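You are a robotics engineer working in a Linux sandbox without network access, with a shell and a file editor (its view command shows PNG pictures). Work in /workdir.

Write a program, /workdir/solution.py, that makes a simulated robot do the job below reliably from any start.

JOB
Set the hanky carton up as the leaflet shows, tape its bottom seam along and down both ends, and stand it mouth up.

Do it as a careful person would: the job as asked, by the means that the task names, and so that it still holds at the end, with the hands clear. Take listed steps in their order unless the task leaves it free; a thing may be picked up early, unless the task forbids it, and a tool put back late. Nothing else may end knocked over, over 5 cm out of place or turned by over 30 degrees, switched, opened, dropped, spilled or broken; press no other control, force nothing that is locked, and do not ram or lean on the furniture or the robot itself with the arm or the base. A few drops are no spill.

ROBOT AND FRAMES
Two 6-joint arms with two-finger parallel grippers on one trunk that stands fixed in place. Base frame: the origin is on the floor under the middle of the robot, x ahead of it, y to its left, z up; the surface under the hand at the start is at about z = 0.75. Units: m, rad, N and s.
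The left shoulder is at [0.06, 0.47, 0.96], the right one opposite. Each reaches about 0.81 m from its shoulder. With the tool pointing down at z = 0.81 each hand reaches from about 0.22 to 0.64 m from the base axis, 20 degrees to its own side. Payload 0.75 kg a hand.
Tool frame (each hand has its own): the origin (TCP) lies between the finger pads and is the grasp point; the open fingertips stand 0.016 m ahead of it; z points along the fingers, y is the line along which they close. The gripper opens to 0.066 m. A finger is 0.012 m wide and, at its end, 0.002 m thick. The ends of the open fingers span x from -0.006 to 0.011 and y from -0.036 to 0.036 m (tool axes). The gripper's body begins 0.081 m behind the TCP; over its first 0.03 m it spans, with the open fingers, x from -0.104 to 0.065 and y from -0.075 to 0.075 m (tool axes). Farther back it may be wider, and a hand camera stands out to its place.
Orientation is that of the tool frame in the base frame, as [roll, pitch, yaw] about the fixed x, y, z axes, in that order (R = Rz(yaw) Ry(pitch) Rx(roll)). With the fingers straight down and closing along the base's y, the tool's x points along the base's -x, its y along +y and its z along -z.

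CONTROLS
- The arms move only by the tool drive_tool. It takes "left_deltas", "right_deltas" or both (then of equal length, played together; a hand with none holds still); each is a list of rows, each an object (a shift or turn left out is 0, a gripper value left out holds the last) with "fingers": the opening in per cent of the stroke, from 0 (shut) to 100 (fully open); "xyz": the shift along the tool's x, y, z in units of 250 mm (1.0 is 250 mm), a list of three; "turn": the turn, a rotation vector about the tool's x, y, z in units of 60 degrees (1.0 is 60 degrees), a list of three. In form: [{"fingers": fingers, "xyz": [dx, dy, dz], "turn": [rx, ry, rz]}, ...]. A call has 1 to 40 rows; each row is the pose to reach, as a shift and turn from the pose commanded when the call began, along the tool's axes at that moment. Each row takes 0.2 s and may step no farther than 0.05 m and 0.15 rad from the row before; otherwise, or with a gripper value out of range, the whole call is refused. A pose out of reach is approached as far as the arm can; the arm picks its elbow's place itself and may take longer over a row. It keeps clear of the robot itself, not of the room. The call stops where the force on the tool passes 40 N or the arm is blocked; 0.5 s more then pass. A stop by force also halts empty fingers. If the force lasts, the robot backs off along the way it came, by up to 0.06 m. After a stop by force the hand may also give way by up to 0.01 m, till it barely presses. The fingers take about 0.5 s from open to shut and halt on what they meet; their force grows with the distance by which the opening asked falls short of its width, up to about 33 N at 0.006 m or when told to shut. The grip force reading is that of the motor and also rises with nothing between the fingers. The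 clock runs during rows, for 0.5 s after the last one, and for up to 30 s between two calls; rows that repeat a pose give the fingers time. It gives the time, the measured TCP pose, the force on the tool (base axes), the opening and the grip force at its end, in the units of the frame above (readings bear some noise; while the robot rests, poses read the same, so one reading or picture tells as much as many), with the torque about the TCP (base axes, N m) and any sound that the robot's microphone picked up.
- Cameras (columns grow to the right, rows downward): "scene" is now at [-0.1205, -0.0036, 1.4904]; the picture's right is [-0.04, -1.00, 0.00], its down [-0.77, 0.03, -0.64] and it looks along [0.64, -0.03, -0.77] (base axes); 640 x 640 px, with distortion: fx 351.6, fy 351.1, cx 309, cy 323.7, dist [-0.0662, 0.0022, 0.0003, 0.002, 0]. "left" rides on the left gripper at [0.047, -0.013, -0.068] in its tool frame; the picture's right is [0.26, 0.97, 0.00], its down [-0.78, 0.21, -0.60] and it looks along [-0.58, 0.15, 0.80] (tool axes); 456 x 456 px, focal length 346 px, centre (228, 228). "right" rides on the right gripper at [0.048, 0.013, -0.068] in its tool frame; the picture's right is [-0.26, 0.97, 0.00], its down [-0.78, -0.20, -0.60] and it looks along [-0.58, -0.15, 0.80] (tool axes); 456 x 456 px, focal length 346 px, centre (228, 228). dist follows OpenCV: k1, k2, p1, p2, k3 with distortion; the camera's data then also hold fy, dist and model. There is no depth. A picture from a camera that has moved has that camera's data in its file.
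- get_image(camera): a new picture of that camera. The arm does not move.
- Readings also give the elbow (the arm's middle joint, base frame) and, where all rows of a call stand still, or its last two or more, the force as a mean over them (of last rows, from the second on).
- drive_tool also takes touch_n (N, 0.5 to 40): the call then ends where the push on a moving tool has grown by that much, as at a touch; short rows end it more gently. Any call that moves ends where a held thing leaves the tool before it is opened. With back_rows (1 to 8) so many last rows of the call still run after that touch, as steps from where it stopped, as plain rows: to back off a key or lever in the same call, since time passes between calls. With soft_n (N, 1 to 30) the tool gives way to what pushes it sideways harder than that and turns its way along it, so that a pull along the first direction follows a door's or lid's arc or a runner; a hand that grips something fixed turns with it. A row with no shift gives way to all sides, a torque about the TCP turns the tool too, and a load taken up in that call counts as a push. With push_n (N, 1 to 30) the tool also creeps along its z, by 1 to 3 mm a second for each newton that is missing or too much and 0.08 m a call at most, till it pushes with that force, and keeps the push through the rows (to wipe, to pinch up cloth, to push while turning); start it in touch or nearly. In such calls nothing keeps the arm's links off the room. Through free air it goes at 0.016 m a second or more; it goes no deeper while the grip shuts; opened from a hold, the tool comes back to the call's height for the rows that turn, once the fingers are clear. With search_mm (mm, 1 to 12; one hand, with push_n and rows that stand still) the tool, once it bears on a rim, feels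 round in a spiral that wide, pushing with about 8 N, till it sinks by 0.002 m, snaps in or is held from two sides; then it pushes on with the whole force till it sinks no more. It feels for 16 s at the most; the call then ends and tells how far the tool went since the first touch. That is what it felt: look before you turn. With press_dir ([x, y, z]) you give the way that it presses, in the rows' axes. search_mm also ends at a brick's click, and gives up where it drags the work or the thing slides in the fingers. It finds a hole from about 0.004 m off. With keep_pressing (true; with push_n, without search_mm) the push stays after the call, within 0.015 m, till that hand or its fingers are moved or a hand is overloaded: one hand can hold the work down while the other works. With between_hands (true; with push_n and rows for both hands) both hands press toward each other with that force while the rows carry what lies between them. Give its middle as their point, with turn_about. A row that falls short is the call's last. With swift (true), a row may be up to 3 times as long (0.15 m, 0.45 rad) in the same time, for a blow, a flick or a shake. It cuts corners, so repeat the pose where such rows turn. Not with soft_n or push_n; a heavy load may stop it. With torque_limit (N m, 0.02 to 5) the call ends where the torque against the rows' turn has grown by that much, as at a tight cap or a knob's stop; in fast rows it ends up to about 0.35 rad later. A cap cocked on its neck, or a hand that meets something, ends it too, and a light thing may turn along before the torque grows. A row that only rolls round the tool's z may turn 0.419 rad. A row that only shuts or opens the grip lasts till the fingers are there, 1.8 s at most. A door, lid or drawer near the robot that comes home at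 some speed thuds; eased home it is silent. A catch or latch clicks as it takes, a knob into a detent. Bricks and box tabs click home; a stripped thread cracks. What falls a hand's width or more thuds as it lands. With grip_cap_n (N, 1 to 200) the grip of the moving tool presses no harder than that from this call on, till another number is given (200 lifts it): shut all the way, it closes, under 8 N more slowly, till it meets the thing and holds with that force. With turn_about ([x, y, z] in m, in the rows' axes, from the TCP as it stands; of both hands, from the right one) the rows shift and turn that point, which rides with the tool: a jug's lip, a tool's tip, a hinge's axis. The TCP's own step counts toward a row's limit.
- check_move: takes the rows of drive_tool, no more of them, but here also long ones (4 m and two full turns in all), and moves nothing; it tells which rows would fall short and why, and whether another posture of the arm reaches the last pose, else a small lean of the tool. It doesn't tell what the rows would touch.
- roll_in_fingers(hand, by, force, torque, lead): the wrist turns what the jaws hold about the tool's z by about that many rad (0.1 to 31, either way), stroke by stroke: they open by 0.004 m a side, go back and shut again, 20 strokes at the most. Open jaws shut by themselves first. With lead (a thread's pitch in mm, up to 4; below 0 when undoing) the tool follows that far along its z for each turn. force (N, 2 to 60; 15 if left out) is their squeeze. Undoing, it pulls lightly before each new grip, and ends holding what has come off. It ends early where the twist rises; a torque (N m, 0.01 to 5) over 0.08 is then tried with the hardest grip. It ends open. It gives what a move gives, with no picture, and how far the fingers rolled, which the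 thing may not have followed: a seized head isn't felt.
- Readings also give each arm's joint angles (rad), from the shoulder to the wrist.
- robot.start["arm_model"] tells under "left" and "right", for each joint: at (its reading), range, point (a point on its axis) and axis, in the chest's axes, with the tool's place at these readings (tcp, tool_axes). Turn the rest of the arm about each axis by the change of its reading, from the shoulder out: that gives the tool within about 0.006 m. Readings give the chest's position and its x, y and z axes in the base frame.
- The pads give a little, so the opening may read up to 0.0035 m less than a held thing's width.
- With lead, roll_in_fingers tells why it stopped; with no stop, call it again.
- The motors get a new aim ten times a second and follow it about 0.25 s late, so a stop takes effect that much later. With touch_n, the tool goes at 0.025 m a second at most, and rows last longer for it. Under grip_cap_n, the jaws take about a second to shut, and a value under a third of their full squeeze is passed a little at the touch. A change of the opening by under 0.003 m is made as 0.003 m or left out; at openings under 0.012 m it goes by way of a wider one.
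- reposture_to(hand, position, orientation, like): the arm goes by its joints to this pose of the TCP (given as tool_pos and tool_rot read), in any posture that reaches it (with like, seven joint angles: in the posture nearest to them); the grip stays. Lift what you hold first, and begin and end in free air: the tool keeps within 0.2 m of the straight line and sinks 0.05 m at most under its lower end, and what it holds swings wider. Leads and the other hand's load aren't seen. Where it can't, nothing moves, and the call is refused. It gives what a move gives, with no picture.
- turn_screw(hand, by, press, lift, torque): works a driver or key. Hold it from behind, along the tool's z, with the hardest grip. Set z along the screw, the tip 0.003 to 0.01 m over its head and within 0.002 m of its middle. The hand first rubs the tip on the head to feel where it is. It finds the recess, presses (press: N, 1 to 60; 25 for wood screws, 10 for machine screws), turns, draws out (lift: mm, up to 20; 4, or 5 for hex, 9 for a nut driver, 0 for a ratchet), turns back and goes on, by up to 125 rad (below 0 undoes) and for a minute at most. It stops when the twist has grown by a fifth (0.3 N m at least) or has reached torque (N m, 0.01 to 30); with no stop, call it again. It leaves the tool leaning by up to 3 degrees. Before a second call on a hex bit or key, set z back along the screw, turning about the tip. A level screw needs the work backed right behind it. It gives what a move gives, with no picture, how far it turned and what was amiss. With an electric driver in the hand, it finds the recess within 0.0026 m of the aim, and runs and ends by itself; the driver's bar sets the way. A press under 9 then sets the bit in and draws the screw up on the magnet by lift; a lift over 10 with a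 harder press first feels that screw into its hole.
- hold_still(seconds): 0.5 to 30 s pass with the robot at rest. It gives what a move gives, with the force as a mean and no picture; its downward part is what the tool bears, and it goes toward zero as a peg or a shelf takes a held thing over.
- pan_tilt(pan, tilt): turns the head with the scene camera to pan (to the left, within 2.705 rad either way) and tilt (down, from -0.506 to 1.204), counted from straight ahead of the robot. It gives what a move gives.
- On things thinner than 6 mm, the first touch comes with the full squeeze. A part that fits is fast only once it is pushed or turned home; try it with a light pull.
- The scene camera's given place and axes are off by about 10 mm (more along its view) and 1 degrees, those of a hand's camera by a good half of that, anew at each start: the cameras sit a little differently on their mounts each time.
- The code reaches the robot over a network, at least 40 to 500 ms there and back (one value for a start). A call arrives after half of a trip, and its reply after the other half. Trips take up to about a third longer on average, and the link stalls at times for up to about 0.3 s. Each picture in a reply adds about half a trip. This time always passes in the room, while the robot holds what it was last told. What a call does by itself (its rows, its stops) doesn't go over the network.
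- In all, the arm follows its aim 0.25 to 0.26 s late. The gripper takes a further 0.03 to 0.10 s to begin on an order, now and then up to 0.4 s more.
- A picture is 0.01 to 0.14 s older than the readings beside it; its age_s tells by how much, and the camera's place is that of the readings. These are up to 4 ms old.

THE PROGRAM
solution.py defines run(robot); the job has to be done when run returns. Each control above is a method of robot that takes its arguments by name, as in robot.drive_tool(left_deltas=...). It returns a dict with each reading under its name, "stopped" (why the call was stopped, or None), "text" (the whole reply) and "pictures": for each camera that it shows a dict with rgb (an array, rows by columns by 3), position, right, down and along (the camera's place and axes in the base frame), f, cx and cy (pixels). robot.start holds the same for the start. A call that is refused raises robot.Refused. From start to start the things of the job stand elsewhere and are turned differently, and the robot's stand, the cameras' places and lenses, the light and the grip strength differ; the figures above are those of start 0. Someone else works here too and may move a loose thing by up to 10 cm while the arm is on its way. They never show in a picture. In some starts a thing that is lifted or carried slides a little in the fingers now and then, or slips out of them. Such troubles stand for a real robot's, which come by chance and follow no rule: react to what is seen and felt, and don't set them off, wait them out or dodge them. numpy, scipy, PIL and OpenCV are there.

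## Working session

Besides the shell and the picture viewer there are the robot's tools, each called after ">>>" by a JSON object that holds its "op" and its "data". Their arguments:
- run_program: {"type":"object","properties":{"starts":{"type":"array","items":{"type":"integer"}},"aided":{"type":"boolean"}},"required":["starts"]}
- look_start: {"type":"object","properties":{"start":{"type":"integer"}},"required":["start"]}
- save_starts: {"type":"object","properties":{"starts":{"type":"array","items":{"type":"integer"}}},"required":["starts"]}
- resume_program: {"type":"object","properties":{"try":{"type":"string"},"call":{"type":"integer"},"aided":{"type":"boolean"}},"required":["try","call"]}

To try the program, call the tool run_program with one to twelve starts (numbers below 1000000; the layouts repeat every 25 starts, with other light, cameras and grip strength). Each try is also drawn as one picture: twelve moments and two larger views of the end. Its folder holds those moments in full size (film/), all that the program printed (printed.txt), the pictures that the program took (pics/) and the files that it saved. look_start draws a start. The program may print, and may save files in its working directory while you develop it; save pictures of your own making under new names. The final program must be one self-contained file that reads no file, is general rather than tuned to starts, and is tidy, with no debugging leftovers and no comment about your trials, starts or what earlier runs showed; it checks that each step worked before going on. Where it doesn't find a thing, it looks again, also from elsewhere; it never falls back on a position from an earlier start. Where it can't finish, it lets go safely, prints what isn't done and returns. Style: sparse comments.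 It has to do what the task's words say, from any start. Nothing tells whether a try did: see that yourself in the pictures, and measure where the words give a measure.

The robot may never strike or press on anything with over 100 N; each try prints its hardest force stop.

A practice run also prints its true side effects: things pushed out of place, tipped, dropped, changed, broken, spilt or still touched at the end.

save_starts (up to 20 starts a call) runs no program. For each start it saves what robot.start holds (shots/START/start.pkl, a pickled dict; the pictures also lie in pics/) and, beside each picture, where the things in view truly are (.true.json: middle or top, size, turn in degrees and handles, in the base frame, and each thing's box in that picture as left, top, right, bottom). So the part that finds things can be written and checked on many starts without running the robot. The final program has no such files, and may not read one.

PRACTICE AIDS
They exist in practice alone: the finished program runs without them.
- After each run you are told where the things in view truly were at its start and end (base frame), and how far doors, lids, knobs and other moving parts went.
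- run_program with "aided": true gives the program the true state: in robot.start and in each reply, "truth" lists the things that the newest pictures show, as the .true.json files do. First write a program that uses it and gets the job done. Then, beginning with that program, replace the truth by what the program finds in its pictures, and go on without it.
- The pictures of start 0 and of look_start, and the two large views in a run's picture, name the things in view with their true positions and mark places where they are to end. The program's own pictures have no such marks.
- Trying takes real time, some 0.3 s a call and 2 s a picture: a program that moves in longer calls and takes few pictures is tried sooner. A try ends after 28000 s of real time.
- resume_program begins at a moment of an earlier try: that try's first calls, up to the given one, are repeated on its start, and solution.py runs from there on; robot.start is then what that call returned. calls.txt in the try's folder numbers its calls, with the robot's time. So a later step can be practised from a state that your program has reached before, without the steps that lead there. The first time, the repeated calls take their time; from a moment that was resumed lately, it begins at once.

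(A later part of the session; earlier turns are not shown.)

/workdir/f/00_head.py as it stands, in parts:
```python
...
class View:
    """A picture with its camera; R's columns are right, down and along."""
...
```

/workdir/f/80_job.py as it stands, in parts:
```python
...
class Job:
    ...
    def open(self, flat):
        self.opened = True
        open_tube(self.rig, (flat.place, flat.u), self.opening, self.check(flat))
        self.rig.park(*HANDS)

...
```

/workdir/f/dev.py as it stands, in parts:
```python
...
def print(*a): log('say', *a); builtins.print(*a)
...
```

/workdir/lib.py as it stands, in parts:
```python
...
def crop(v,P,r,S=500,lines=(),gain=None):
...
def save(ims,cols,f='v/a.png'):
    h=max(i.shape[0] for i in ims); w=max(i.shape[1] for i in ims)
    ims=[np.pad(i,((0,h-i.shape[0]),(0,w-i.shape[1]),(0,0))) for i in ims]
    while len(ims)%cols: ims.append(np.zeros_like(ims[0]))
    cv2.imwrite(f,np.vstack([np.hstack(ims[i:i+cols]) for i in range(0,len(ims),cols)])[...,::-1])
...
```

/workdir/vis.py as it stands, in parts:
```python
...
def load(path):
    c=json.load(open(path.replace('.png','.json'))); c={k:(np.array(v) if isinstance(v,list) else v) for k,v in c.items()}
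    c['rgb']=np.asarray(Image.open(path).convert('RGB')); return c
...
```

>>> {"op": "run_program", "data": {"starts": [1000,1001,1002,1003,1004,1005,1006,1007,1008,1009], "aided": false}}

```text
start 1000: the program ran to its end; ended at 777 s after 350 calls; force stops 0; side effects: none; picture: runs/100_start1000/film.png
truly, at the start (base frame, m): hanky carton middle [0.488, 0.053, 0.751], turned -83.0 degrees; hanky carton left bottom flap middle [0.398, 0.077, 0.757], turned to 0.0 degrees (shut 90.0, open 0.0); hanky carton left wall middle [0.484, 0.088, 0.757], turned to 2.0 degrees (shut 90.0, open 0.0); hanky carton back bottom flap middle [0.417, -0.097, 0.76], turned to 0.0 degrees (shut 90.0, open 0.0); hanky carton front bottom flap middle [0.399, 0.041, 0.751], turned to 0.0 degrees (shut 90.0, open 0.0); hanky carton back wall middle [0.507, -0.086, 0.76], turned to 178.0 degrees (shut 90.0, open 0.0); hanky carton left top flap middle [0.57, 0.099, 0.757], turned to 0.0 degrees (shut 90.0, open 0.0); hanky carton front top flap middle [0.578, 0.065, 0.751], turned to 0.0 degrees (shut 90.0, open 0.0); blue tape gun middle [0.463, -0.285, 0.779], turned 10.0 degrees; hanky carton back top flap middle [0.596, -0.074, 0.76], turned to 0.0 degrees (shut 90.0, open 0.0); marker pen middle [0.605, 0.425, 0.759], turned 7.0 degrees
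truly, at the end (base frame, m): hanky carton middle [0.485, 0.008, 0.806], turned -108.0 degrees; hanky carton left top flap middle [0.45, 0.129, 0.893], turned to -0.0 degrees (shut 90.0, open 0.0); blue tape gun middle [0.463, -0.282, 0.779], turned 9.0 degrees; hanky carton right top flap middle [0.383, -0.073, 0.893], turned to -0.0 degrees (shut 90.0, open 0.0); hanky carton left wall middle [0.45, 0.129, 0.806], turned to 87.6 degrees (shut 90.0, open 0.0); hanky carton back top flap middle [0.348, 0.048, 0.897], turned to 0.1 degrees (shut 90.0, open 0.0); marker pen middle [0.605, 0.425, 0.759], turned 7.0 degrees; hanky carton front top flap middle [0.484, 0.009, 0.897], turned to 1.1 degrees (shut 90.0, open 0.0); new tape roll middle [0.605, 0.515, 0.774], turned -90.0 degrees; hanky carton right wall middle [0.382, -0.073, 0.806], turned to 87.6 degrees (shut 90.0, open 0.0)
truly, parts that move: hanky carton left bottom flap turns from 90 (shut) to 0 (open) degrees: 0 at the start, 0 to 157.7 on the way, 89.9 at the end; hanky carton left wall turns from 90 (shut) to 0 (open) degrees: 2 at the start, 2 to 135 on the way, 87.6 at the end; hanky carton back bottom flap turns from 90 (shut) to 0 (open) degrees: 0 at the start, -3.8 to 90.4 on the way, 90.2 at the end; hanky carton front bottom flap turns from 90 (shut) to 0 (open) degrees: 0 at the start, -1.5 to 90.4 on the way, 90.2 at the end; hanky carton back wall turns from 90 (shut) to 0 (open) degrees: 178 at the start, 45 to 178 on the way, 92.4 at the end; hanky carton left top flap turns from 90 (shut) to 0 (open) degrees: 0 at the start, 0 to 0 on the way, -0 at the end; hanky carton front top flap turns from 90 (shut) to 0 (open) degrees: 0 at the start, 0 to 9.4 on the way, 1.1 at the end; hanky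 carton back top flap turns from 90 (shut) to 0 (open) degrees: 0 at the start, -5.2 to 2.3 on the way, 0.1 at the end
The carton is set up, taped and stands mouth up.

start 1001: the program ran to its end; ended at 656 s after 314 calls; force stops 0; side effects: none; picture: runs/100_start1001/film.png
truly, at the start (base frame, m): hanky carton middle [0.394, -0.147, 0.751], turned -69.0 degrees; hanky carton left wall middle [0.382, -0.114, 0.757], turned to 2.0 degrees (shut 90.0, open 0.0); hanky carton left top flap middle [0.463, -0.083, 0.757], turned to 0.0 degrees (shut 90.0, open 0.0); hanky carton left bottom flap middle [0.301, -0.145, 0.757], turned to 0.0 degrees (shut 90.0, open 0.0); hanky carton front top flap middle [0.479, -0.114, 0.751], turned to 0.0 degrees (shut 90.0, open 0.0); hanky carton front bottom flap middle [0.31, -0.179, 0.751], turned to 0.0 degrees (shut 90.0, open 0.0); hanky carton back bottom flap middle [0.36, -0.31, 0.76], turned to 0.0 degrees (shut 90.0, open 0.0); hanky carton back wall middle [0.445, -0.277, 0.76], turned to 178.0 degrees (shut 90.0, open 0.0); marker pen middle [0.555, 0.225, 0.759], turned 7.0 degrees; hanky carton back top flap middle [0.529, -0.245, 0.76], turned to 0.0 degrees (shut 90.0, open 0.0); blue tape gun middle [0.459, -0.516, 0.779], turned -22.0 degrees; carton leaflet middle [0.727, -0.078, 0.883], turned -93.0 degrees; new tape roll middle [0.555, 0.315, 0.774], turned -90.0 degrees
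truly, at the end (base frame, m): hanky carton middle [0.482, 0.005, 0.806], turned -107.0 degrees; hanky carton left top flap middle [0.445, 0.128, 0.893], turned to 0.0 degrees (shut 90.0, open 0.0); hanky carton right top flap middle [0.382, -0.075, 0.893], turned to 0.9 degrees (shut 90.0, open 0.0); new tape roll middle [0.555, 0.315, 0.774], turned -90.0 degrees; blue tape gun middle [0.464, -0.51, 0.779], turned -24.0 degrees; hanky carton back top flap middle [0.345, 0.047, 0.897], turned to 0.7 degrees (shut 90.0, open 0.0); hanky carton left wall middle [0.445, 0.128, 0.806], turned to 89.5 degrees (shut 90.0, open 0.0); marker pen middle [0.555, 0.225, 0.759], turned 7.0 degrees; hanky carton front top flap middle [0.482, 0.005, 0.897], turned to 0.5 degrees (shut 90.0, open 0.0); hanky carton right wall middle [0.382, -0.076, 0.806], turned to 89.5 degrees (shut 90.0, open 0.0)
truly, parts that move: hanky carton left wall turns from 90 (shut) to 0 (open) degrees: 2 at the start, 2 to 135 on the way, 89.5 at the end; hanky carton left top flap turns from 90 (shut) to 0 (open) degrees: 0 at the start, 0 to 0 on the way, 0 at the end; hanky carton left bottom flap turns from 90 (shut) to 0 (open) degrees: 0 at the start, 0 to 157 on the way, 91.4 at the end; hanky carton front top flap turns from 90 (shut) to 0 (open) degrees: 0 at the start, 0 to 9.2 on the way, 0.5 at the end; hanky carton front bottom flap turns from 90 (shut) to 0 (open) degrees: 0 at the start, -1.7 to 90.6 on the way, 90.4 at the end; hanky carton back bottom flap turns from 90 (shut) to 0 (open) degrees: 0 at the start, -3.5 to 90.6 on the way, 90.4 at the end; hanky carton back wall turns from 90 (shut) to 0 (open) degrees: 178 at the start, 45 to 178 on the way, 90.5 at the end; hanky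 carton back top flap turns from 90 (shut) to 0 (open) degrees: 0 at the start, -4.1 to 1.8 on the way, 0.7 at the end
The carton is set up, taped and stands mouth up.

start 1002: the program ran to its end; ended at 716 s after 311 calls; force stops 0; side effects: none; picture: runs/100_start1002/film.png
truly, at the start (base frame, m): hanky carton right top flap middle [0.324, -0.113, 0.754], turned to -0.0 degrees (shut 90.0, open 0.0); hanky carton back top flap middle [0.359, -0.109, 0.76], turned to 0.0 degrees (shut 90.0, open 0.0); hanky carton back bottom flap middle [0.323, 0.068, 0.76], turned to 0.0 degrees (shut 90.0, open 0.0); hanky carton back wall middle [0.341, -0.02, 0.76], turned to 178.0 degrees (shut 90.0, open 0.0); hanky carton front bottom flap middle [0.46, 0.096, 0.751], turned to 0.0 degrees (shut 90.0, open 0.0); hanky carton left bottom flap middle [0.495, 0.1, 0.757], turned to 0.0 degrees (shut 90.0, open 0.0); hanky carton front top flap middle [0.496, -0.081, 0.751], turned to 0.0 degrees (shut 90.0, open 0.0); hanky carton left wall middle [0.513, 0.014, 0.757], turned to 2.0 degrees (shut 90.0, open 0.0); hanky carton left top flap middle [0.53, -0.071, 0.757], turned to 0.0 degrees (shut 90.0, open 0.0); marker pen middle [0.555, 0.275, 0.759], turned 7.0 degrees; new tape roll middle [0.555, 0.365, 0.774], turned -90.0 degrees
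truly, at the end (base frame, m): hanky carton middle [0.478, 0.011, 0.806], turned -107.0 degrees; hanky carton left top flap middle [0.44, 0.133, 0.893], turned to 0.0 degrees (shut 90.0, open 0.0); blue tape gun middle [0.473, -0.439, 0.779], turned -5.0 degrees; hanky carton right top flap middle [0.379, -0.071, 0.893], turned to -0.0 degrees (shut 90.0, open 0.0); new tape roll middle [0.555, 0.365, 0.774], turned -90.0 degrees; hanky carton left wall middle [0.44, 0.133, 0.806], turned to 89.5 degrees (shut 90.0, open 0.0); hanky carton back top flap middle [0.341, 0.051, 0.897], turned to 0.1 degrees (shut 90.0, open 0.0); marker pen middle [0.555, 0.275, 0.759], turned 7.0 degrees; hanky carton front top flap middle [0.477, 0.011, 0.897], turned to 1.0 degrees (shut 90.0, open 0.0); hanky carton right wall middle [0.379, -0.071, 0.806], turned to 89.5 degrees (shut 90.0, open 0.0)
truly, parts that move: hanky carton right top flap turns from 90 (shut) to 0 (open) degrees: -0 at the start, -0.1 to -0 on the way, -0 at the end; hanky carton back top flap turns from 90 (shut) to 0 (open) degrees: 0 at the start, -5.2 to 2.4 on the way, 0.1 at the end; hanky carton back bottom flap turns from 90 (shut) to 0 (open) degrees: 0 at the start, -4.8 to 90.6 on the way, 90.4 at the end; hanky carton back wall turns from 90 (shut) to 0 (open) degrees: 178 at the start, 45 to 178 on the way, 90.5 at the end; hanky carton front bottom flap turns from 90 (shut) to 0 (open) degrees: 0 at the start, -2.2 to 90.6 on the way, 90.4 at the end; hanky carton left bottom flap turns from 90 (shut) to 0 (open) degrees: 0 at the start, 0 to 158.1 on the way, 91.3 at the end; hanky carton front top flap turns from 90 (shut) to 0 (open) degrees: 0 at the start, -0.5 to 9.5 on the way, 1 at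 the end; hanky carton left wall turns from 90 (shut) to 0 (open) degrees: 2 at the start, 2 to 135.1 on the way, 89.5 at the end
The carton is set up, taped and stands mouth up.

start 1003: the program ran to its end; ended at 1556 s after 372 calls; force stops 0; side effects: hanky carton front bottom is still touched; picture: runs/100_start1003/film.png
truly, at the start (base frame, m): hanky carton middle [0.405, -0.131, 0.751], turned -63.0 degrees; hanky carton left wall middle [0.389, -0.099, 0.757], turned to 2.0 degrees (shut 90.0, open 0.0); hanky carton left top flap middle [0.467, -0.06, 0.757], turned to 0.0 degrees (shut 90.0, open 0.0); hanky carton left bottom flap middle [0.311, -0.138, 0.757], turned to 0.0 degrees (shut 90.0, open 0.0); hanky carton front top flap middle [0.486, -0.09, 0.751], turned to 0.0 degrees (shut 90.0, open 0.0); hanky carton front bottom flap middle [0.324, -0.171, 0.751], turned to 0.0 degrees (shut 90.0, open 0.0); blue tape gun middle [0.476, -0.474, 0.779], turned -22.0 degrees; hanky carton back bottom flap middle [0.387, -0.296, 0.76], turned to 0.0 degrees (shut 90.0, open 0.0); hanky carton back wall middle [0.468, -0.256, 0.76], turned to 178.0 degrees (shut 90.0, open 0.0); hanky carton back top flap middle [0.548, -0.215, 0.76], turned to 0.0 degrees (shut 90.0, open 0.0); carton leaflet middle [0.715, -0.043, 0.883], turned -73.0 degrees; marker pen middle [0.605, 0.275, 0.759], turned 7.0 degrees
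truly, at the end (base frame, m): hanky carton middle [0.271, -0.01, 0.797], turned -86.0 degrees; hanky carton right wall middle [0.306, -0.124, 0.862], turned to 82.1 degrees (shut 90.0, open 0.0); blue tape gun middle [0.476, -0.474, 0.779], turned -22.0 degrees; hanky carton right bottom flap middle [0.225, -0.13, 0.895], turned to -0.0 degrees (shut 90.0, open 0.0); hanky carton back wall middle [0.326, -0.025, 0.928], turned to 97.9 degrees (shut 90.0, open 0.0); new tape roll middle [0.605, 0.365, 0.774], turned -90.0 degrees; hanky carton left wall middle [0.291, 0.089, 0.863], turned to 82.1 degrees (shut 90.0, open 0.0); hanky carton left top flap middle [0.371, 0.094, 0.83], turned to 0.0 degrees (shut 90.0, open 0.0); hanky carton back bottom flap middle [0.243, -0.031, 0.963], turned to -0.2 degrees (shut 90.0, open 0.0); hanky carton back top flap middle [0.409, -0.019, 0.894], turned to 0.1 degrees (shut 90.0, open 0.0); marker pen middle [0.605, 0.275, 0.759], turned 7.0 degrees; hanky carton left bottom flap middle [0.211, 0.083, 0.896], turned to 0.0 degrees (shut 90.0, open 0.0)
truly, parts that move: hanky carton left wall turns from 90 (shut) to 0 (open) degrees: 2 at the start, 2 to 135 on the way, 82.1 at the end; hanky carton left top flap turns from 90 (shut) to 0 (open) degrees: 0 at the start, 0 to 0 on the way, 0 at the end; hanky carton left bottom flap turns from 90 (shut) to 0 (open) degrees: 0 at the start, 0 to 0 on the way, 0 at the end; hanky carton front top flap turns from 90 (shut) to 0 (open) degrees: 0 at the start, 0 to 2.9 on the way, 2 at the end; hanky carton front bottom flap turns from 90 (shut) to 0 (open) degrees: 0 at the start, 0 to 1.8 on the way, 0.9 at the end; hanky carton back bottom flap turns from 90 (shut) to 0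 (open) degrees: 0 at the start, -0.9 to 1.9 on the way, -0.2 at the end; hanky carton back wall turns from 90 (shut) to 0 (open) degrees: 178 at the start, 45 to 178 on the way, 97.9 at the end; hanky carton back top flap turns from 90 (shut) to 0 (open) degrees: 0 at the start, 0 to 0.1 on the way, 0.1 at the end
Looking again, since it found no way there; nothing moved.
Looking again, since the lying carton is out of reach.
Looking again, since the lying carton is out of reach.
Looking again, since the lying carton is out of reach.
Looking again, since the lying carton is out of reach.
Looking again, since the carton has moved.
Looking again, since the carton is not to be seen as it should be.
Looking again, since the carton has moved.
Looking again, since the carton is not to be seen as it should be.
Looking again, since the lying carton is out of reach.
Looking again, since the carton is not to be seen as it should be.
Not done: the carton is not taped and stood mouth up with the gun put back, since a step does not have its effect.

start 1004: the program ran to its end; ended at 842 s after 347 calls; force stops 0; side effects: none; picture: runs/100_start1004/film.png
truly, at the start (base frame, m): hanky carton middle [0.419, 0.144, 0.751], turned -98.0 degrees; hanky carton back bottom flap middle [0.311, 0.018, 0.76], turned to 0.0 degrees (shut 90.0, open 0.0); hanky carton back wall middle [0.4, 0.006, 0.76], turned to 178.0 degrees (shut 90.0, open 0.0); hanky carton back top flap middle [0.49, -0.007, 0.76], turned to 0.0 degrees (shut 90.0, open 0.0); hanky carton front bottom flap middle [0.33, 0.156, 0.751], turned to 0.0 degrees (shut 90.0, open 0.0); hanky carton left bottom flap middle [0.338, 0.191, 0.757], turned to 0.0 degrees (shut 90.0,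 open 0.0); hanky carton left wall middle [0.424, 0.179, 0.757], turned to 2.0 degrees (shut 90.0, open 0.0); hanky carton front top flap middle [0.509, 0.132, 0.751], turned to 0.0 degrees (shut 90.0, open 0.0); hanky carton left top flap middle [0.51, 0.167, 0.757], turned to 0.0 degrees (shut 90.0, open 0.0); marker pen middle [0.555, 0.425, 0.759], turned 7.0 degrees; new tape roll middle [0.555, 0.515, 0.774], turned -90.0 degrees; blue tape gun middle [0.44, -0.285, 0.779], turned 0.0 degrees; carton leaflet middle [0.73, 0.04, 0.883], turned -90.0 degrees
truly, at the end (base frame, m): hanky carton middle [0.483, 0.009, 0.806], turned -109.0 degrees; hanky carton left top flap middle [0.449, 0.131, 0.893], turned to 0.0 degrees (shut 90.0, open 0.0); blue tape gun middle [0.443, -0.283, 0.779], turned 1.0 degrees; hanky carton right top flap middle [0.381, -0.071, 0.893], turned to -0.0 degrees (shut 90.0, open 0.0); hanky carton back top flap middle [0.347, 0.051, 0.897], turned to 1.0 degrees (shut 90.0, open 0.0); hanky carton left wall middle [0.449, 0.131, 0.806], turned to 88.5 degrees (shut 90.0, open 0.0); marker pen middle [0.555, 0.425, 0.759], turned 7.0 degrees; new tape roll middle [0.555, 0.515, 0.774], turned -90.0 degrees; hanky carton front top flap middle [0.483, 0.009, 0.897], turned to 1.0 degrees (shut 90.0, open 0.0); hanky carton right wall middle [0.381, -0.071, 0.806], turned to 88.5 degrees (shut 90.0, open 0.0)
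truly, parts that move: hanky carton back bottom flap turns from 90 (shut) to 0 (open) degrees: 0 at the start, -4.9 to 90.5 on the way, 90.3 at the end; hanky carton back wall turns from 90 (shut) to 0 (open) degrees: 178 at the start, 45 to 178 on the way, 91.5 at the end; hanky carton back top flap turns from 90 (shut) to 0 (open) degrees: 0 at the start, -5.5 to 1.7 on the way, 1 at the end; hanky carton front bottom flap turns from 90 (shut) to 0 (open) degrees: 0 at the start, -2.1 to 90.5 on the way, 90.3 at the end; hanky carton left bottom flap turns from 90 (shut) to 0 (open) degrees: 0 at the start, 0 to 157.4 on the way, 90 at the end; hanky carton left wall turns from 90 (shut) to 0 (open) degrees: 2 at the start, 2 to 135 on the way, 88.5 at the end; hanky carton front top flap turns from 90 (shut) to 0 (open) degrees: 0 at the start, 0 to 9.2 on the way, 1 at the end; hanky carton left top flap turns from 90 (shut) to 0 (open) degrees: 0 at the start, 0 to 0 on the way, 0 at the end
The carton is set up, taped and stands mouth up.

start 1005: the program ran to its end; ended at 570 s after 206 calls; force stops 0; side effects: none; picture: runs/100_start1005/film.png
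truly, at the start (base frame, m): hanky carton back bottom flap middle [0.417, -0.166, 0.76], turned to 0.0 degrees (shut 90.0, open 0.0); hanky carton front bottom flap middle [0.433, -0.027, 0.751], turned to 0.0 degrees (shut 90.0, open 0.0); hanky carton back wall middle [0.507, -0.176, 0.76], turned to 178.0 degrees (shut 90.0, open 0.0); hanky carton left bottom flap middle [0.44, 0.008, 0.757], turned to 0.0 degrees (shut 90.0, open 0.0); hanky carton left wall middle [0.527, -0.002, 0.757], turned to 2.0 degrees (shut 90.0, open 0.0); hanky carton back top flap middle [0.596, -0.187, 0.76], turned to 0.0 degrees (shut 90.0, open 0.0); hanky carton front top flap middle [0.613, -0.048, 0.751], turned to 0.0 degrees (shut 90.0, open 0.0); hanky carton left top flap middle [0.613, -0.013, 0.757], turned to 0.0 degrees (shut 90.0, open 0.0); blue tape gun middle [0.518, -0.42, 0.779], turned 6.0 degrees
truly, at the end (base frame, m): hanky carton middle [0.451, -0.053, 0.751], turned -85.0 degrees; hanky carton right wall middle [0.46, -0.156, 0.823], turned to 92.2 degrees (shut 90.0, open 0.0); hanky carton right bottom flap middle [0.374, -0.164, 0.823], turned to 0.0 degrees (shut 90.0, open 0.0); blue tape gun middle [0.518, -0.42, 0.779], turned 6.0 degrees; hanky carton right top flap middle [0.547, -0.149, 0.823], turned to -1.0 degrees (shut 90.0, open 0.0); hanky carton back wall middle [0.45, -0.047, 0.895], turned to 87.8 degrees (shut 90.0, open 0.0); hanky carton back bottom flap middle [0.36, -0.056, 0.895], turned to 0.0 degrees (shut 90.0, open 0.0); hanky carton back top flap middle [0.54, -0.039, 0.89], turned to 7.1 degrees (shut 90.0, open 0.0); new tape roll middle [0.655, 0.415, 0.774], turned -90.0 degrees; hanky carton left wall middle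 [0.44, 0.056, 0.823], turned to 92.2 degrees (shut 90.0, open 0.0); hanky carton left top flap middle [0.527, 0.065, 0.823], turned to -1.5 degrees (shut 90.0, open 0.0); marker pen middle [0.655, 0.325, 0.759], turned 7.0 degrees; hanky carton left bottom flap middle [0.354, 0.048, 0.823], turned to -0.0 degrees (shut 90.0, open 0.0)
truly, parts that move: hanky carton back bottom flap turns from 90 (shut) to 0 (open) degrees: 0 at the start, 0 to 0 on the way, 0 at the end; hanky carton front bottom flap turns from 90 (shut) to 0 (open) degrees: 0 at the start, 0 to 0.2 on the way, 0.2 at the end; hanky carton back wall turns from 90 (shut) to 0 (open) degrees: 178 at the start, 45 to 178 on the way, 87.8 at the end; hanky carton left bottom flap turns from 90 (shut) to 0 (open) degrees: 0 at the start, 0 to 0 on the way, -0 at the end; hanky carton left wall turns from 90 (shut) to 0 (open) degrees: 2 at the start, 2 to 135 on the way, 92.2 at the end; hanky carton back top flap turns from 90 (shut) to 0 (open) degrees: 0 at the start, 0 to 16.8 on the way, 7.1 at the end; hanky carton front top flap turns from 90 (shut) to 0 (open) degrees: 0 at the start, 0 to 6 on the way, 1.2 at the end; hanky carton left top flap turns from 90 (shut) to 0 (open) degrees: 0 at the start, -9.8 to 0 on the way, -1.5 at the end
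Looking again, since the carton is not to be seen as it should be.
Not done: the carton is not taped and stood mouth up with the gun put back, since a step does not have its effect.

start 1006: the program ran to its end; ended at 710 s after 360 calls; force stops 0; side effects: none; picture: runs/100_start1006/film.png
truly, at the start (base frame, m): hanky carton middle [0.466, 0.077, 0.751], turned -97.0 degrees; hanky carton back bottom flap middle [0.359, -0.05, 0.76], turned to 0.0 degrees (shut 90.0, open 0.0); hanky carton back wall middle [0.449, -0.062, 0.76], turned to 178.0 degrees (shut 90.0, open 0.0); marker pen middle [0.605, 0.375, 0.759], turned 7.0 degrees; hanky carton front bottom flap middle [0.377, 0.089, 0.751], turned to 0.0 degrees (shut 90.0, open 0.0); hanky carton back top flap middle [0.538, -0.073, 0.76], turned to 0.0 degrees (shut 90.0, open 0.0); hanky carton left bottom flap middle [0.384, 0.123, 0.757], turned to 0.0 degrees (shut 90.0, open 0.0); new tape roll middle [0.605, 0.465, 0.774], turned -90.0 degrees; hanky carton left wall middle [0.471, 0.112, 0.757], turned to 2.0 degrees (shut 90.0, open 0.0); hanky carton left top flap middle [0.557, 0.101, 0.757], turned to 0.0 degrees (shut 90.0, open 0.0); blue tape gun middle [0.466, -0.352, 0.779], turned 8.0 degrees; hanky carton front top flap middle [0.556, 0.066, 0.751], turned to 0.0 degrees (shut 90.0, open 0.0)
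truly, at the end (base frame, m): hanky carton middle [0.294, -0.197, 0.875], turned -41.0 degrees; hanky carton right bottom flap middle [0.396, -0.189, 0.927], turned to 90.2 degrees (shut 90.0, open 0.0); hanky carton front bottom flap middle [0.31, -0.179, 0.956], turned to 42.8 degrees (shut 90.0, open 0.0); hanky carton right wall middle [0.422, -0.213, 0.875], turned to 88.9 degrees (shut 90.0, open 0.0); hanky carton back bottom flap middle [0.39, -0.089, 0.966], turned to -0.8 degrees (shut 90.0, open 0.0); blue tape gun middle [0.466, -0.352, 0.779], turned 8.0 degrees; hanky carton left bottom flap middle [0.287, -0.097, 0.927], turned to 90.6 degrees (shut 90.0, open 0.0); hanky carton back wall middle [0.389, -0.09, 0.875], turned to 91.1 degrees (shut 90.0, open 0.0); hanky carton right top flap middle [0.422, -0.213, 0.788], turned to 0.0 degrees (shut 90.0, open 0.0); hanky carton front top flap middle [0.296, -0.195, 0.785], turned to 4.4 degrees (shut 90.0, open 0.0); marker pen middle [0.605, 0.375, 0.759], turned 7.0 degrees; new tape roll middle [0.605, 0.465, 0.774], turned -90.0 degrees; hanky carton left wall middle [0.261, -0.074, 0.875], turned to 88.9 degrees (shut 90.0, open 0.0); hanky carton back top flap middle [0.389, -0.09, 0.785], turned to 0.6 degrees (shut 90.0, open 0.0)
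truly, parts that move: hanky carton back bottom flap turns from 90 (shut) to 0 (open) degrees: 0 at the start, -5.9 to 22.5 on the way, -0.8 at the end; hanky carton back wall turns from 90 (shut) to 0 (open) degrees: 178 at the start, 45 to 178 on the way, 91.1 at the end; hanky carton front bottom flap turns from 90 (shut) to 0 (open) degrees: 0 at the start, -0.2 to 90.4 on the way, 42.8 at the end; hanky carton back top flap turns from 90 (shut) to 0 (open) degrees: 0 at the start, -8.3 to 1.4 on the way, 0.6 at the end; hanky carton left bottom flap turns from 90 (shut) to 0 (open) degrees: 0 at the start, 0 to 158.2 on the way, 90.6 at the end; hanky carton left wall turns from 90 (shut) to 0 (open) degrees: 2 at the start, 2 to 135.1 on the way, 88.9 at the end; hanky carton left top flap turns from 90 (shut) to 0 (open) degrees: 0 at the start, 0 to 0 on the way, 0 at the end; hanky carton front top flap turns from 90 (shut) to 0 (open) degrees: 0 at the start, 0 to 13.3 on the way, 4.4 at the end
Looking again, since the long flaps jam on the short ones.
Not done: the carton is not taped and stood mouth up with the gun put back, since a step does not have its effect.

start 1007: the program ran to its end; ended at 1137 s after 467 calls; force stops 0; side effects: none; picture: runs/100_start1007/film.png
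truly, at the start (base frame, m): hanky carton left bottom flap middle [0.294, -0.066, 0.757], turned to 0.0 degrees (shut 90.0, open 0.0); hanky carton front bottom flap middle [0.329, -0.065, 0.751], turned to 0.0 degrees (shut 90.0, open 0.0); hanky carton left top flap middle [0.273, 0.107, 0.757], turned to 0.0 degrees (shut 90.0, open 0.0); hanky carton front top flap middle [0.307, 0.115, 0.751], turned to 0.0 degrees (shut 90.0, open 0.0); hanky carton left wall middle [0.283, 0.021, 0.757], turned to 2.0 degrees (shut 90.0, open 0.0); hanky carton back top flap middle [0.446, 0.132, 0.76], turned to 0.0 degrees (shut 90.0, open 0.0); blue tape gun middle [0.383, -0.261, 0.779], turned -14.0 degrees; hanky carton back bottom flap middle [0.468, -0.047, 0.76], turned to 0.0 degrees (shut 90.0, open 0.0); hanky carton back wall middle [0.457, 0.042, 0.76], turned to 178.0 degrees (shut 90.0, open 0.0); marker pen middle [0.505, 0.375, 0.759], turned 7.0 degrees; carton leaflet middle [0.68, 0.101, 0.883], turned -91.0 degrees
truly, at the end (base frame, m): hanky carton middle [0.486, 0.016, 0.806], turned -108.0 degrees; hanky carton left top flap middle [0.45, 0.139, 0.893], turned to 0.3 degrees (shut 90.0, open 0.0); blue tape gun middle [0.384, -0.257, 0.779], turned -11.0 degrees; new tape roll middle [0.505, 0.465, 0.774], turned -90.0 degrees; hanky carton right top flap middle [0.386, -0.064, 0.893], turned to 0.0 degrees (shut 90.0, open 0.0); marker pen middle [0.505, 0.375, 0.759], turned 7.0 degrees; hanky carton back top flap middle [0.35, 0.059, 0.897], turned to 0.9 degrees (shut 90.0, open 0.0); hanky carton left wall middle [0.45, 0.139, 0.806], turned to 89.4 degrees (shut 90.0, open 0.0); hanky carton front top flap middle [0.486, 0.017, 0.897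], turned to 1.1 degrees (shut 90.0, open 0.0); hanky carton right wall middle [0.386, -0.064, 0.806], turned to 89.4 degrees (shut 90.0, open 0.0); used tissue carton first short base flap middle [0.742, -0.357, 0.818], turned to -8.8 degrees (shut 90.0, open 0.0); flat cup carton first short base flap middle [0.714, -0.371, 0.786], turned to 0.1 degrees (shut 90.0, open 0.0); used tissue carton second long base flap middle [0.739, -0.38, 0.808], turned to -0.0 degrees (shut 90.0, open 0.0); hanky carton back wall middle [0.35, 0.059, 0.806], turned to 90.6 degrees (shut 90.0, open 0.0); hanky carton left bottom flap middle [0.44, 0.105, 0.755], turned to 90.0 degrees (shut 90.0, open 0.0); flat biscuit carton first short base flap middle [0.73, -0.37, 0.792], turned to 0.1 degrees (shut 90.0, open 0.0)
truly, parts that move: hanky carton left bottom flap turns from 90 (shut) to 0 (open) degrees: 0 at the start, 0 to 157.9 on the way, 90 at the end; hanky carton front bottom flap turns from 90 (shut) to 0 (open) degrees: 0 at the start, -0.9 to 90.5 on the way, 90.3 at the end; hanky carton left top flap turns from 90 (shut) to 0 (open) degrees: 0 at the start, 0 to 0.5 on the way, 0.3 at the end; hanky carton front top flap turns from 90 (shut) to 0 (open) degrees: 0 at the start, -0.1 to 6.4 on the way, 1.1 at the end; hanky carton left wall turns from 90 (shut) to 0 (open) degrees: 2 at the start, 2 to 135 on the way, 89.4 at the end; hanky carton back top flap turns from 90 (shut) to 0 (open) degrees: 0 at the start, -3.2 to 2.3 on the way, 0.9 at the end; hanky carton back bottom flap turns from 90 (shut) to 0 (open) degrees: 0 at the start, -4.6 to 90.5 on the way, 90.3 at the end; hanky carton back wall turns from 90 (shut) to 0 (open) degrees: 178 at the start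, 45 to 178 on the way, 90.6 at the end
Looking again, since stopped in row 4 (right hand): the held thing left the tool; the commanded pose is now the measured one.
Looking again, since stopped in row 17 (right hand): the held thing left the tool; the commanded pose is now the measured one.
Looking again, since stopped in row 9 (right hand): the held thing left the tool; the commanded pose is now the measured one.
Looking again, since stopped in row 7 (right hand): the held thing left the tool; the commanded pose is now the measured one.
The carton is set up, taped and stands mouth up.

start 1008: the program ran to its end; ended at 774 s after 409 calls; force stops 2, the hardest at 40 N; side effects: none; picture: runs/100_start1008/film.png
truly, at the start (base frame, m): hanky carton middle [0.441, 0.06, 0.751], turned -113.0 degrees; hanky carton back wall middle [0.385, -0.069, 0.76], turned to 178.0 degrees (shut 90.0, open 0.0); hanky carton back bottom flap middle [0.302, -0.033, 0.76], turned to 0.0 degrees (shut 90.0, open 0.0); hanky carton left bottom flap middle [0.375, 0.127, 0.757], turned to 0.0 degrees (shut 90.0, open 0.0); hanky carton front bottom flap middle [0.358, 0.096, 0.751], turned to 0.0 degrees (shut 90.0, open 0.0); hanky carton back top flap middle [0.468, -0.104, 0.76], turned to 0.0 degrees (shut 90.0, open 0.0); hanky carton left wall middle [0.455, 0.092, 0.757], turned to 2.0 degrees (shut 90.0, open 0.0); hanky carton front top flap middle [0.524, 0.024, 0.751], turned to 0.0 degrees (shut 90.0, open 0.0); hanky carton left top flap middle [0.534, 0.058, 0.757], turned to 0.0 degrees (shut 90.0, open 0.0); marker pen middle [0.555, 0.375, 0.759], turned 7.0 degrees; new tape roll middle [0.555, 0.465, 0.774], turned -90.0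 degrees; blue tape gun middle [0.462, -0.362, 0.779], turned 7.0 degrees
truly, at the end (base frame, m): hanky carton middle [0.483, 0.01, 0.806], turned -107.0 degrees; hanky carton left top flap middle [0.446, 0.132, 0.893], turned to 0.0 degrees (shut 90.0, open 0.0); blue tape gun middle [0.465, -0.364, 0.779], turned 5.0 degrees; hanky carton right top flap middle [0.382, -0.071, 0.893], turned to -0.0 degrees (shut 90.0, open 0.0); hanky carton back top flap middle [0.346, 0.051, 0.897], turned to -0.0 degrees (shut 90.0, open 0.0); new tape roll middle [0.555, 0.465, 0.774], turned -90.0 degrees; marker pen middle [0.555, 0.375, 0.759], turned 7.0 degrees; hanky carton left wall middle [0.446, 0.132, 0.806], turned to 89.2 degrees (shut 90.0, open 0.0); hanky carton front top flap middle [0.483, 0.01, 0.897], turned to 0.5 degrees (shut 90.0, open 0.0); hanky carton right wall middle [0.382, -0.071, 0.806], turned to 89.2 degrees (shut 90.0, open 0.0)
truly, parts that move: hanky carton back wall turns from 90 (shut) to 0 (open) degrees: 178 at the start, 45 to 178 on the way, 90.8 at the end; hanky carton back bottom flap turns from 90 (shut) to 0 (open) degrees: 0 at the start, -3.7 to 90.4 on the way, 90.2 at the end; hanky carton left bottom flap turns from 90 (shut) to 0 (open) degrees: 0 at the start, 0 to 158.3 on the way, 89.9 at the end; hanky carton front bottom flap turns from 90 (shut) to 0 (open) degrees: 0 at the start, -1.7 to 90.4 on the way, 90.3 at the end; hanky carton back top flap turns from 90 (shut) to 0 (open) degrees: 0 at the start, -4.5 to 1.9 on the way, -0 at the end; hanky carton left wall turns from 90 (shut) to 0 (open) degrees: 2 at the start, 2 to 135 on the way, 89.2 at the end; hanky carton front top flap turns from 90 (shut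) to 0 (open) degrees: 0 at the start, -0.6 to 10.1 on the way, 0.5 at the end; hanky carton left top flap turns from 90 (shut) to 0 (open) degrees: 0 at the start, 0 to 0 on the way, 0 at the end
Looking again, since the tape gun left the carton.
The carton is set up, taped and stands mouth up.

start 1009: the program ran to its end; ended at 759 s after 356 calls; force stops 0; side effects: none; picture: runs/100_start1009/film.png
truly, at the start (base frame, m): hanky carton middle [0.424, 0.095, 0.751], turned -69.0 degrees; hanky carton back bottom flap middle [0.39, -0.068, 0.76], turned to 0.0 degrees (shut 90.0, open 0.0); hanky carton front bottom flap middle [0.339, 0.062, 0.751], turned to 0.0 degrees (shut 90.0, open 0.0); hanky carton back wall middle [0.474, -0.036, 0.76], turned to 178.0 degrees (shut 90.0, open 0.0); hanky carton left bottom flap middle [0.33, 0.096, 0.757], turned to 0.0 degrees (shut 90.0, open 0.0); hanky carton left wall middle [0.411, 0.128, 0.757], turned to 2.0 degrees (shut 90.0, open 0.0); hanky carton back top flap middle [0.559, -0.003, 0.76], turned to 0.0 degrees (shut 90.0, open 0.0); hanky carton front top flap middle [0.508, 0.127, 0.751], turned to 0.0 degrees (shut 90.0, open 0.0); hanky carton left top flap middle [0.492, 0.159, 0.757], turned to 0.0 degrees (shut 90.0, open 0.0); blue tape gun middle [0.453, -0.32, 0.779], turned 12.0 degrees; marker pen middle [0.605, 0.375, 0.759], turned 7.0 degrees; new tape roll middle [0.605, 0.465, 0.774], turned -90.0 degrees; carton leaflet middle [0.723, 0.066, 0.883], turned -89.0 degrees
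truly, at the end (base frame, m): hanky carton middle [0.489, 0.004, 0.806], turned -108.0 degrees; hanky carton left top flap middle [0.454, 0.127, 0.893], turned to -0.0 degrees (shut 90.0, open 0.0); blue tape gun middle [0.455, -0.326, 0.779], turned 10.0 degrees; hanky carton right top flap middle [0.387, -0.075, 0.893], turned to 0.0 degrees (shut 90.0, open 0.0); hanky carton back top flap middle [0.353, 0.048, 0.897], turned to 0.7 degrees (shut 90.0, open 0.0); hanky carton left wall middle [0.454, 0.127, 0.806], turned to 89.4 degrees (shut 90.0, open 0.0); marker pen middle [0.605, 0.375, 0.759], turned 7.0 degrees; new tape roll middle [0.605, 0.465, 0.774], turned -90.0 degrees; hanky carton front top flap middle [0.488, 0.005, 0.897], turned to 1.1 degrees (shut 90.0, open 0.0); hanky carton right wall middle [0.387, -0.075, 0.806], turned to 89.4 degrees (shut 90.0, open 0.0)
truly, parts that move: hanky carton back bottom flap turns from 90 (shut) to 0 (open) degrees: 0 at the start, -4.8 to 90.4 on the way, 90.3 at the end; hanky carton front bottom flap turns from 90 (shut) to 0 (open) degrees: 0 at the start, -0.8 to 90.4 on the way, 90.3 at the end; hanky carton back wall turns from 90 (shut) to 0 (open) degrees: 178 at the start, 45 to 178 on the way, 90.6 at the end; hanky carton left bottom flap turns from 90 (shut) to 0 (open) degrees: 0 at the start, 0 to 158 on the way, 90 at the end; hanky carton left wall turns from 90 (shut) to 0 (open) degrees: 2 at the start, 2 to 135 on the way, 89.4 at the end; hanky carton back top flap turns from 90 (shut) to 0 (open) degrees: 0 at the start, -3.8 to 2.4 on the way, 0.7 at the end; hanky carton front top flap turns from 90 (shut) to 0 (open) degrees: 0 at the start, -0.1 to 7.3 on the way, 1.1 at the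 end; hanky carton left top flap turns from 90 (shut) to 0 (open) degrees: 0 at the start, 0 to 0 on the way, -0 at the end
Looking again, since the carton has moved.
The carton is set up, taped and stands mouth up.
```

```bash
cd /workdir && ls runs/100_start1003 runs/100_start1003/film | head -30; ls runs/100_start1003/pics | head -5; head -c 600 runs/100_start1003/calls.txt; echo; for s in 1003 1005 1006; do awk '{print $1,$2,$3,$4,$5}' runs/100_start$s/calls.txt | sed -n '60,62p'; done
```

```text
runs/100_start1003:
calls.txt
film
film.png
pics
printed.txt
solution.py

runs/100_start1003/film:
00_0s.png
01_782s.png
02_985s.png
03_1120s.png
04_1169s.png
05_1258s.png
06_1344s.png
07_1378s.png
08_1414s.png
09_1455s.png
10_1486s.png
11_1556s.png
000_left.json
000_left.png
000_right.json
000_right.png
000_scene.json
1 1.4 s pan_tilt
2 4.0 s drive_tool
3 4.2 s get_image
4 4.7 s get_image
5 7.2 s drive_tool
6 7.5 s get_image
7 8.1 s get_image
8 15.5 s drive_tool
9 15.8 s get_image
10 16.3 s get_image
11 20.5 s drive_tool
12 20.7 s get_image
13 21.2 s get_image
14 25.8 s drive_tool
15 26.1 s get_image
16 26.5 s get_image
17 29.9 s drive_tool
18 30.2 s get_image
19 30.6 s get_image
20 33.6 s drive_tool
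21 33.9 s get_image
22 34.3 s get_image
23 41.1 s drive_tool
24 41.3 s get_image
25 41.8 s get_image
26 47.3 s drive_tool
27 47.6 s get_image
28 62.3 s get_image
29 62.8 s get_image
30 63.3 s get_image
31 65.8 
60 205.1 s drive_tool 
61 206.8 s drive_tool 
62 208.2 s drive_tool 
60 186.3 s drive_tool 
61 187.7 s drive_tool 
62 189.0 s drive_tool 
60 150.4 s drive_tool 
61 151.8 s drive_tool 
62 153.3 s drive_tool 
```

View /workdir/runs/100_start1003/film.png

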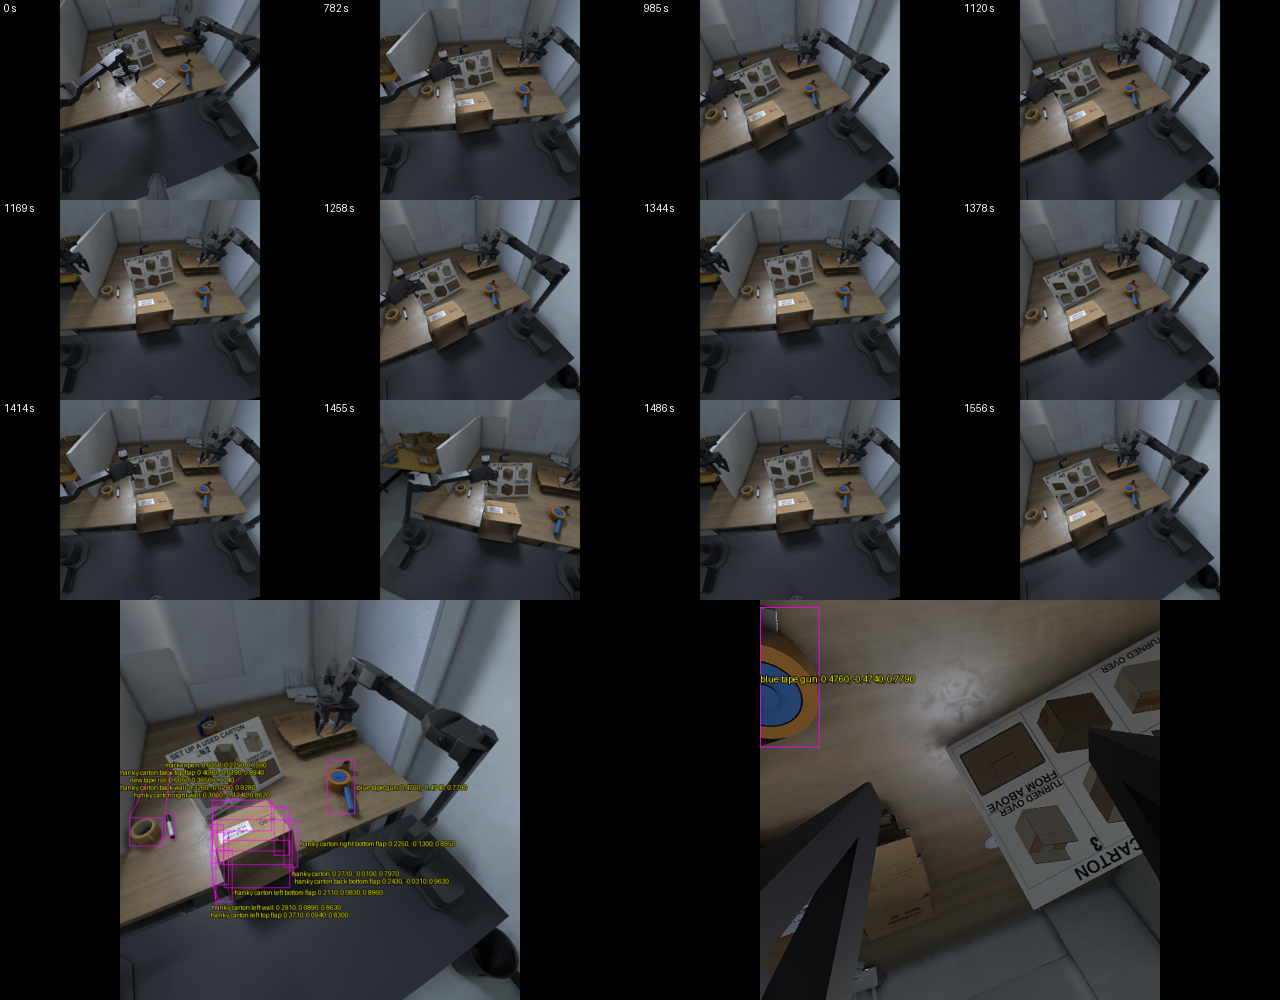

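```bash
cd /workdir && cat > seq.py <<'E'
import sys,glob,re,cv2,json,numpy as np
from lib import View,crop,save
def pic(f):
    d=json.load(open(f[:-4]+'.json')); d['rgb']=cv2.imread(f)[...,::-1].copy(); v=View(d,'scene'); v.n=f.split('/')[-1][:3]; return v
if __name__=='__main__':
    run=sys.argv[1]; a,b=int(sys.argv[2]),int(sys.argv[3]); r=int(sys.argv[4]) if len(sys.argv)>4 else 120
    F=[f for f in sorted(glob.glob(f'runs/{run}/pics/*scene.png')) if a<=int(f.split('/')[-1][:3])<=b]
    N=[int(f.split('/')[-1][:3]) for f in F]
    F=[f for f,n in zip(F,N) if n+1 not in N]
    print([f.split('/')[-1][:3] for f in F])
    save([crop(pic(f),[0.42,-0.04,0.85],r,260) for f in F[:18]],6)
E
ls runs/100_start1003/pics/*scene.png | wc -l; python3 seq.py 100_start1003 0 90; awk '$1>=28 && $1<=112 {printf "%s:%s:%s ", $1,int($2),substr($4,1,3)}' runs/100_start1003/calls.txt
```

```text
164
['000', '043', '048', '063', '068']
28:62:get 29:62:get 30:63:get 31:65:get 32:66:get 33:66:get 34:92:get 35:93:get 36:93:get 37:112:dri 38:112:get 39:112:get 40:113:get 41:135:dri 42:136:dri 43:137:dri 44:143:dri 45:144:dri 46:146:dri 47:149:dri 48:150:get 49:150:get 50:150:get 51:168:get 52:169:get 53:169:get 54:184:dri 55:184:get 56:185:get 57:185:get 58:202:dri 59:203:dri 60:205:dri 61:206:dri 62:208:dri 63:209:dri 64:210:dri 65:212:dri 66:213:dri 67:214:dri 68:215:dri 69:217:dri 70:219:dri 71:220:dri 72:221:dri 73:222:dri 74:223:dri 75:224:dri 76:226:dri 77:228:dri 78:229:dri 79:231:dri 80:232:dri 81:234:dri 82:236:dri 83:238:dri 84:242:dri 85:242:get 86:243:get 87:243:get 88:255:dri 89:255:get 90:256:get 91:256:get 92:261:dri 93:262:dri 94:264:dri 95:265:dri 96:267:dri 97:269:dri 98:271:dri 99:275:dri 100:276:rep 101:277:rep 102:278:get 103:278:get 104:278:get 105:310:pan 106:310:get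 107:311:get 108:311:get 109:348:dri 110:349:pan 111:349:get 112:350:get 
```

View /workdir/v/a.png

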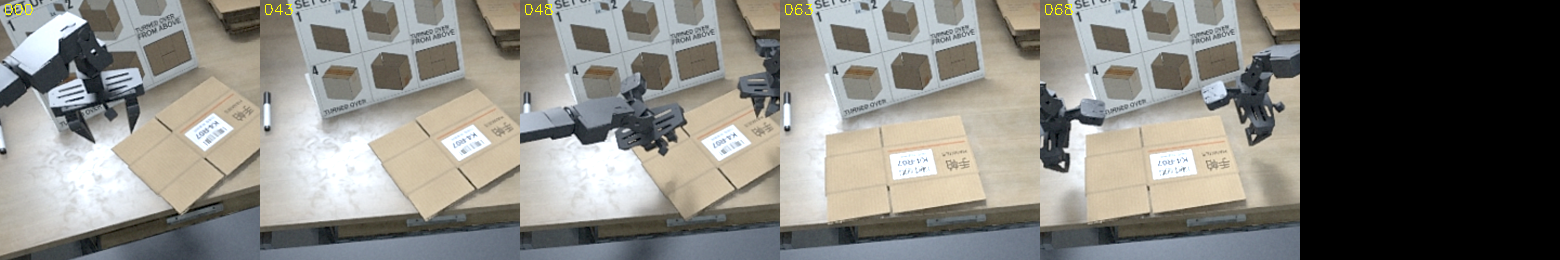

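```bash
cd /workdir && python3 seq.py 100_start1003 91 150 130; sed -n '92,101p' runs/100_start1003/calls.txt
```

```text
['102', '106', '121', '126', '132', '137', '150']
92 261.8 s drive_tool
93 262.9 s drive_tool
94 264.2 s drive_tool
95 265.3 s drive_tool
96 267.8 s drive_tool
97 269.1 s drive_tool
98 271.6 s drive_tool
99 275.6 s drive_tool
100 276.6 s reposture_to
101 277.7 s reposture_to
```

View /workdir/v/a.png

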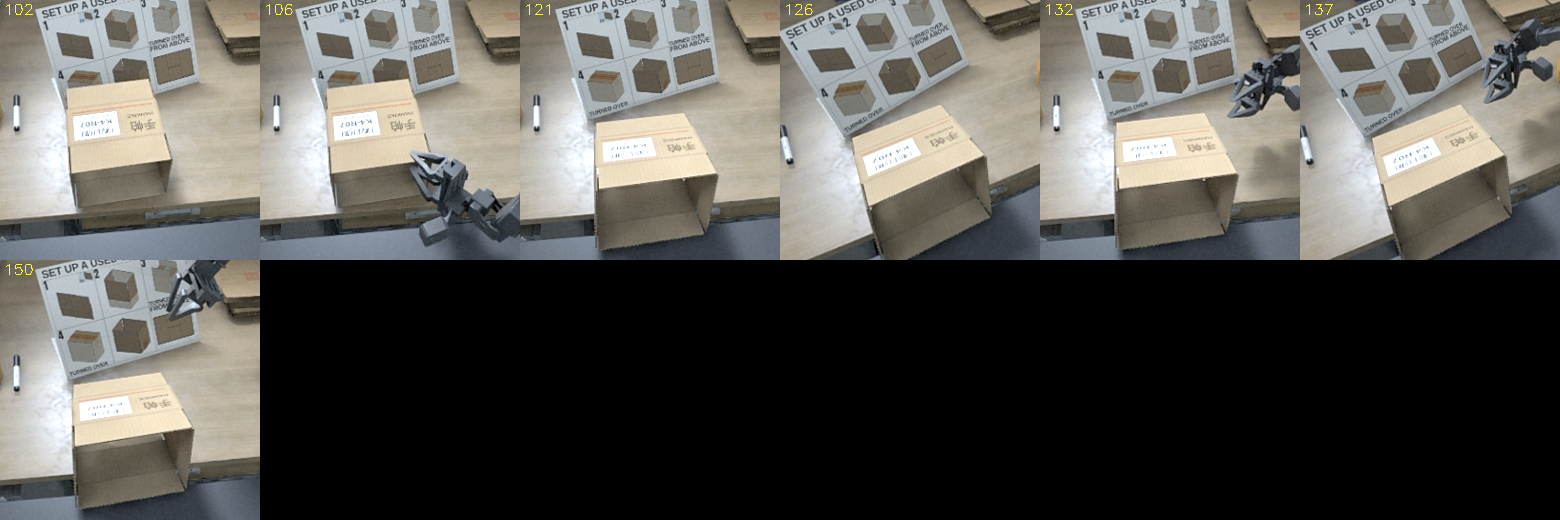

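```bash
cd /workdir && python3 seq.py 100_start1005 40 260 130; cp v/a.png v/b.png; python3 seq.py 100_start1006 150 400 110
```

```text
['042', '047', '062', '067', '103', '107', '112', '116', '126', '132', '141', '146', '155', '160', '169', '174', '182', '187', '195', '200', '208', '213', '221']
['151', '165', '170', '178', '182', '206', '211', '219', '223', '233', '238', '246', '250', '260', '265', '274', '278', '288', '293', '302', '306', '317', '322', '331', '335', '345', '350', '359', '363', '374']
```

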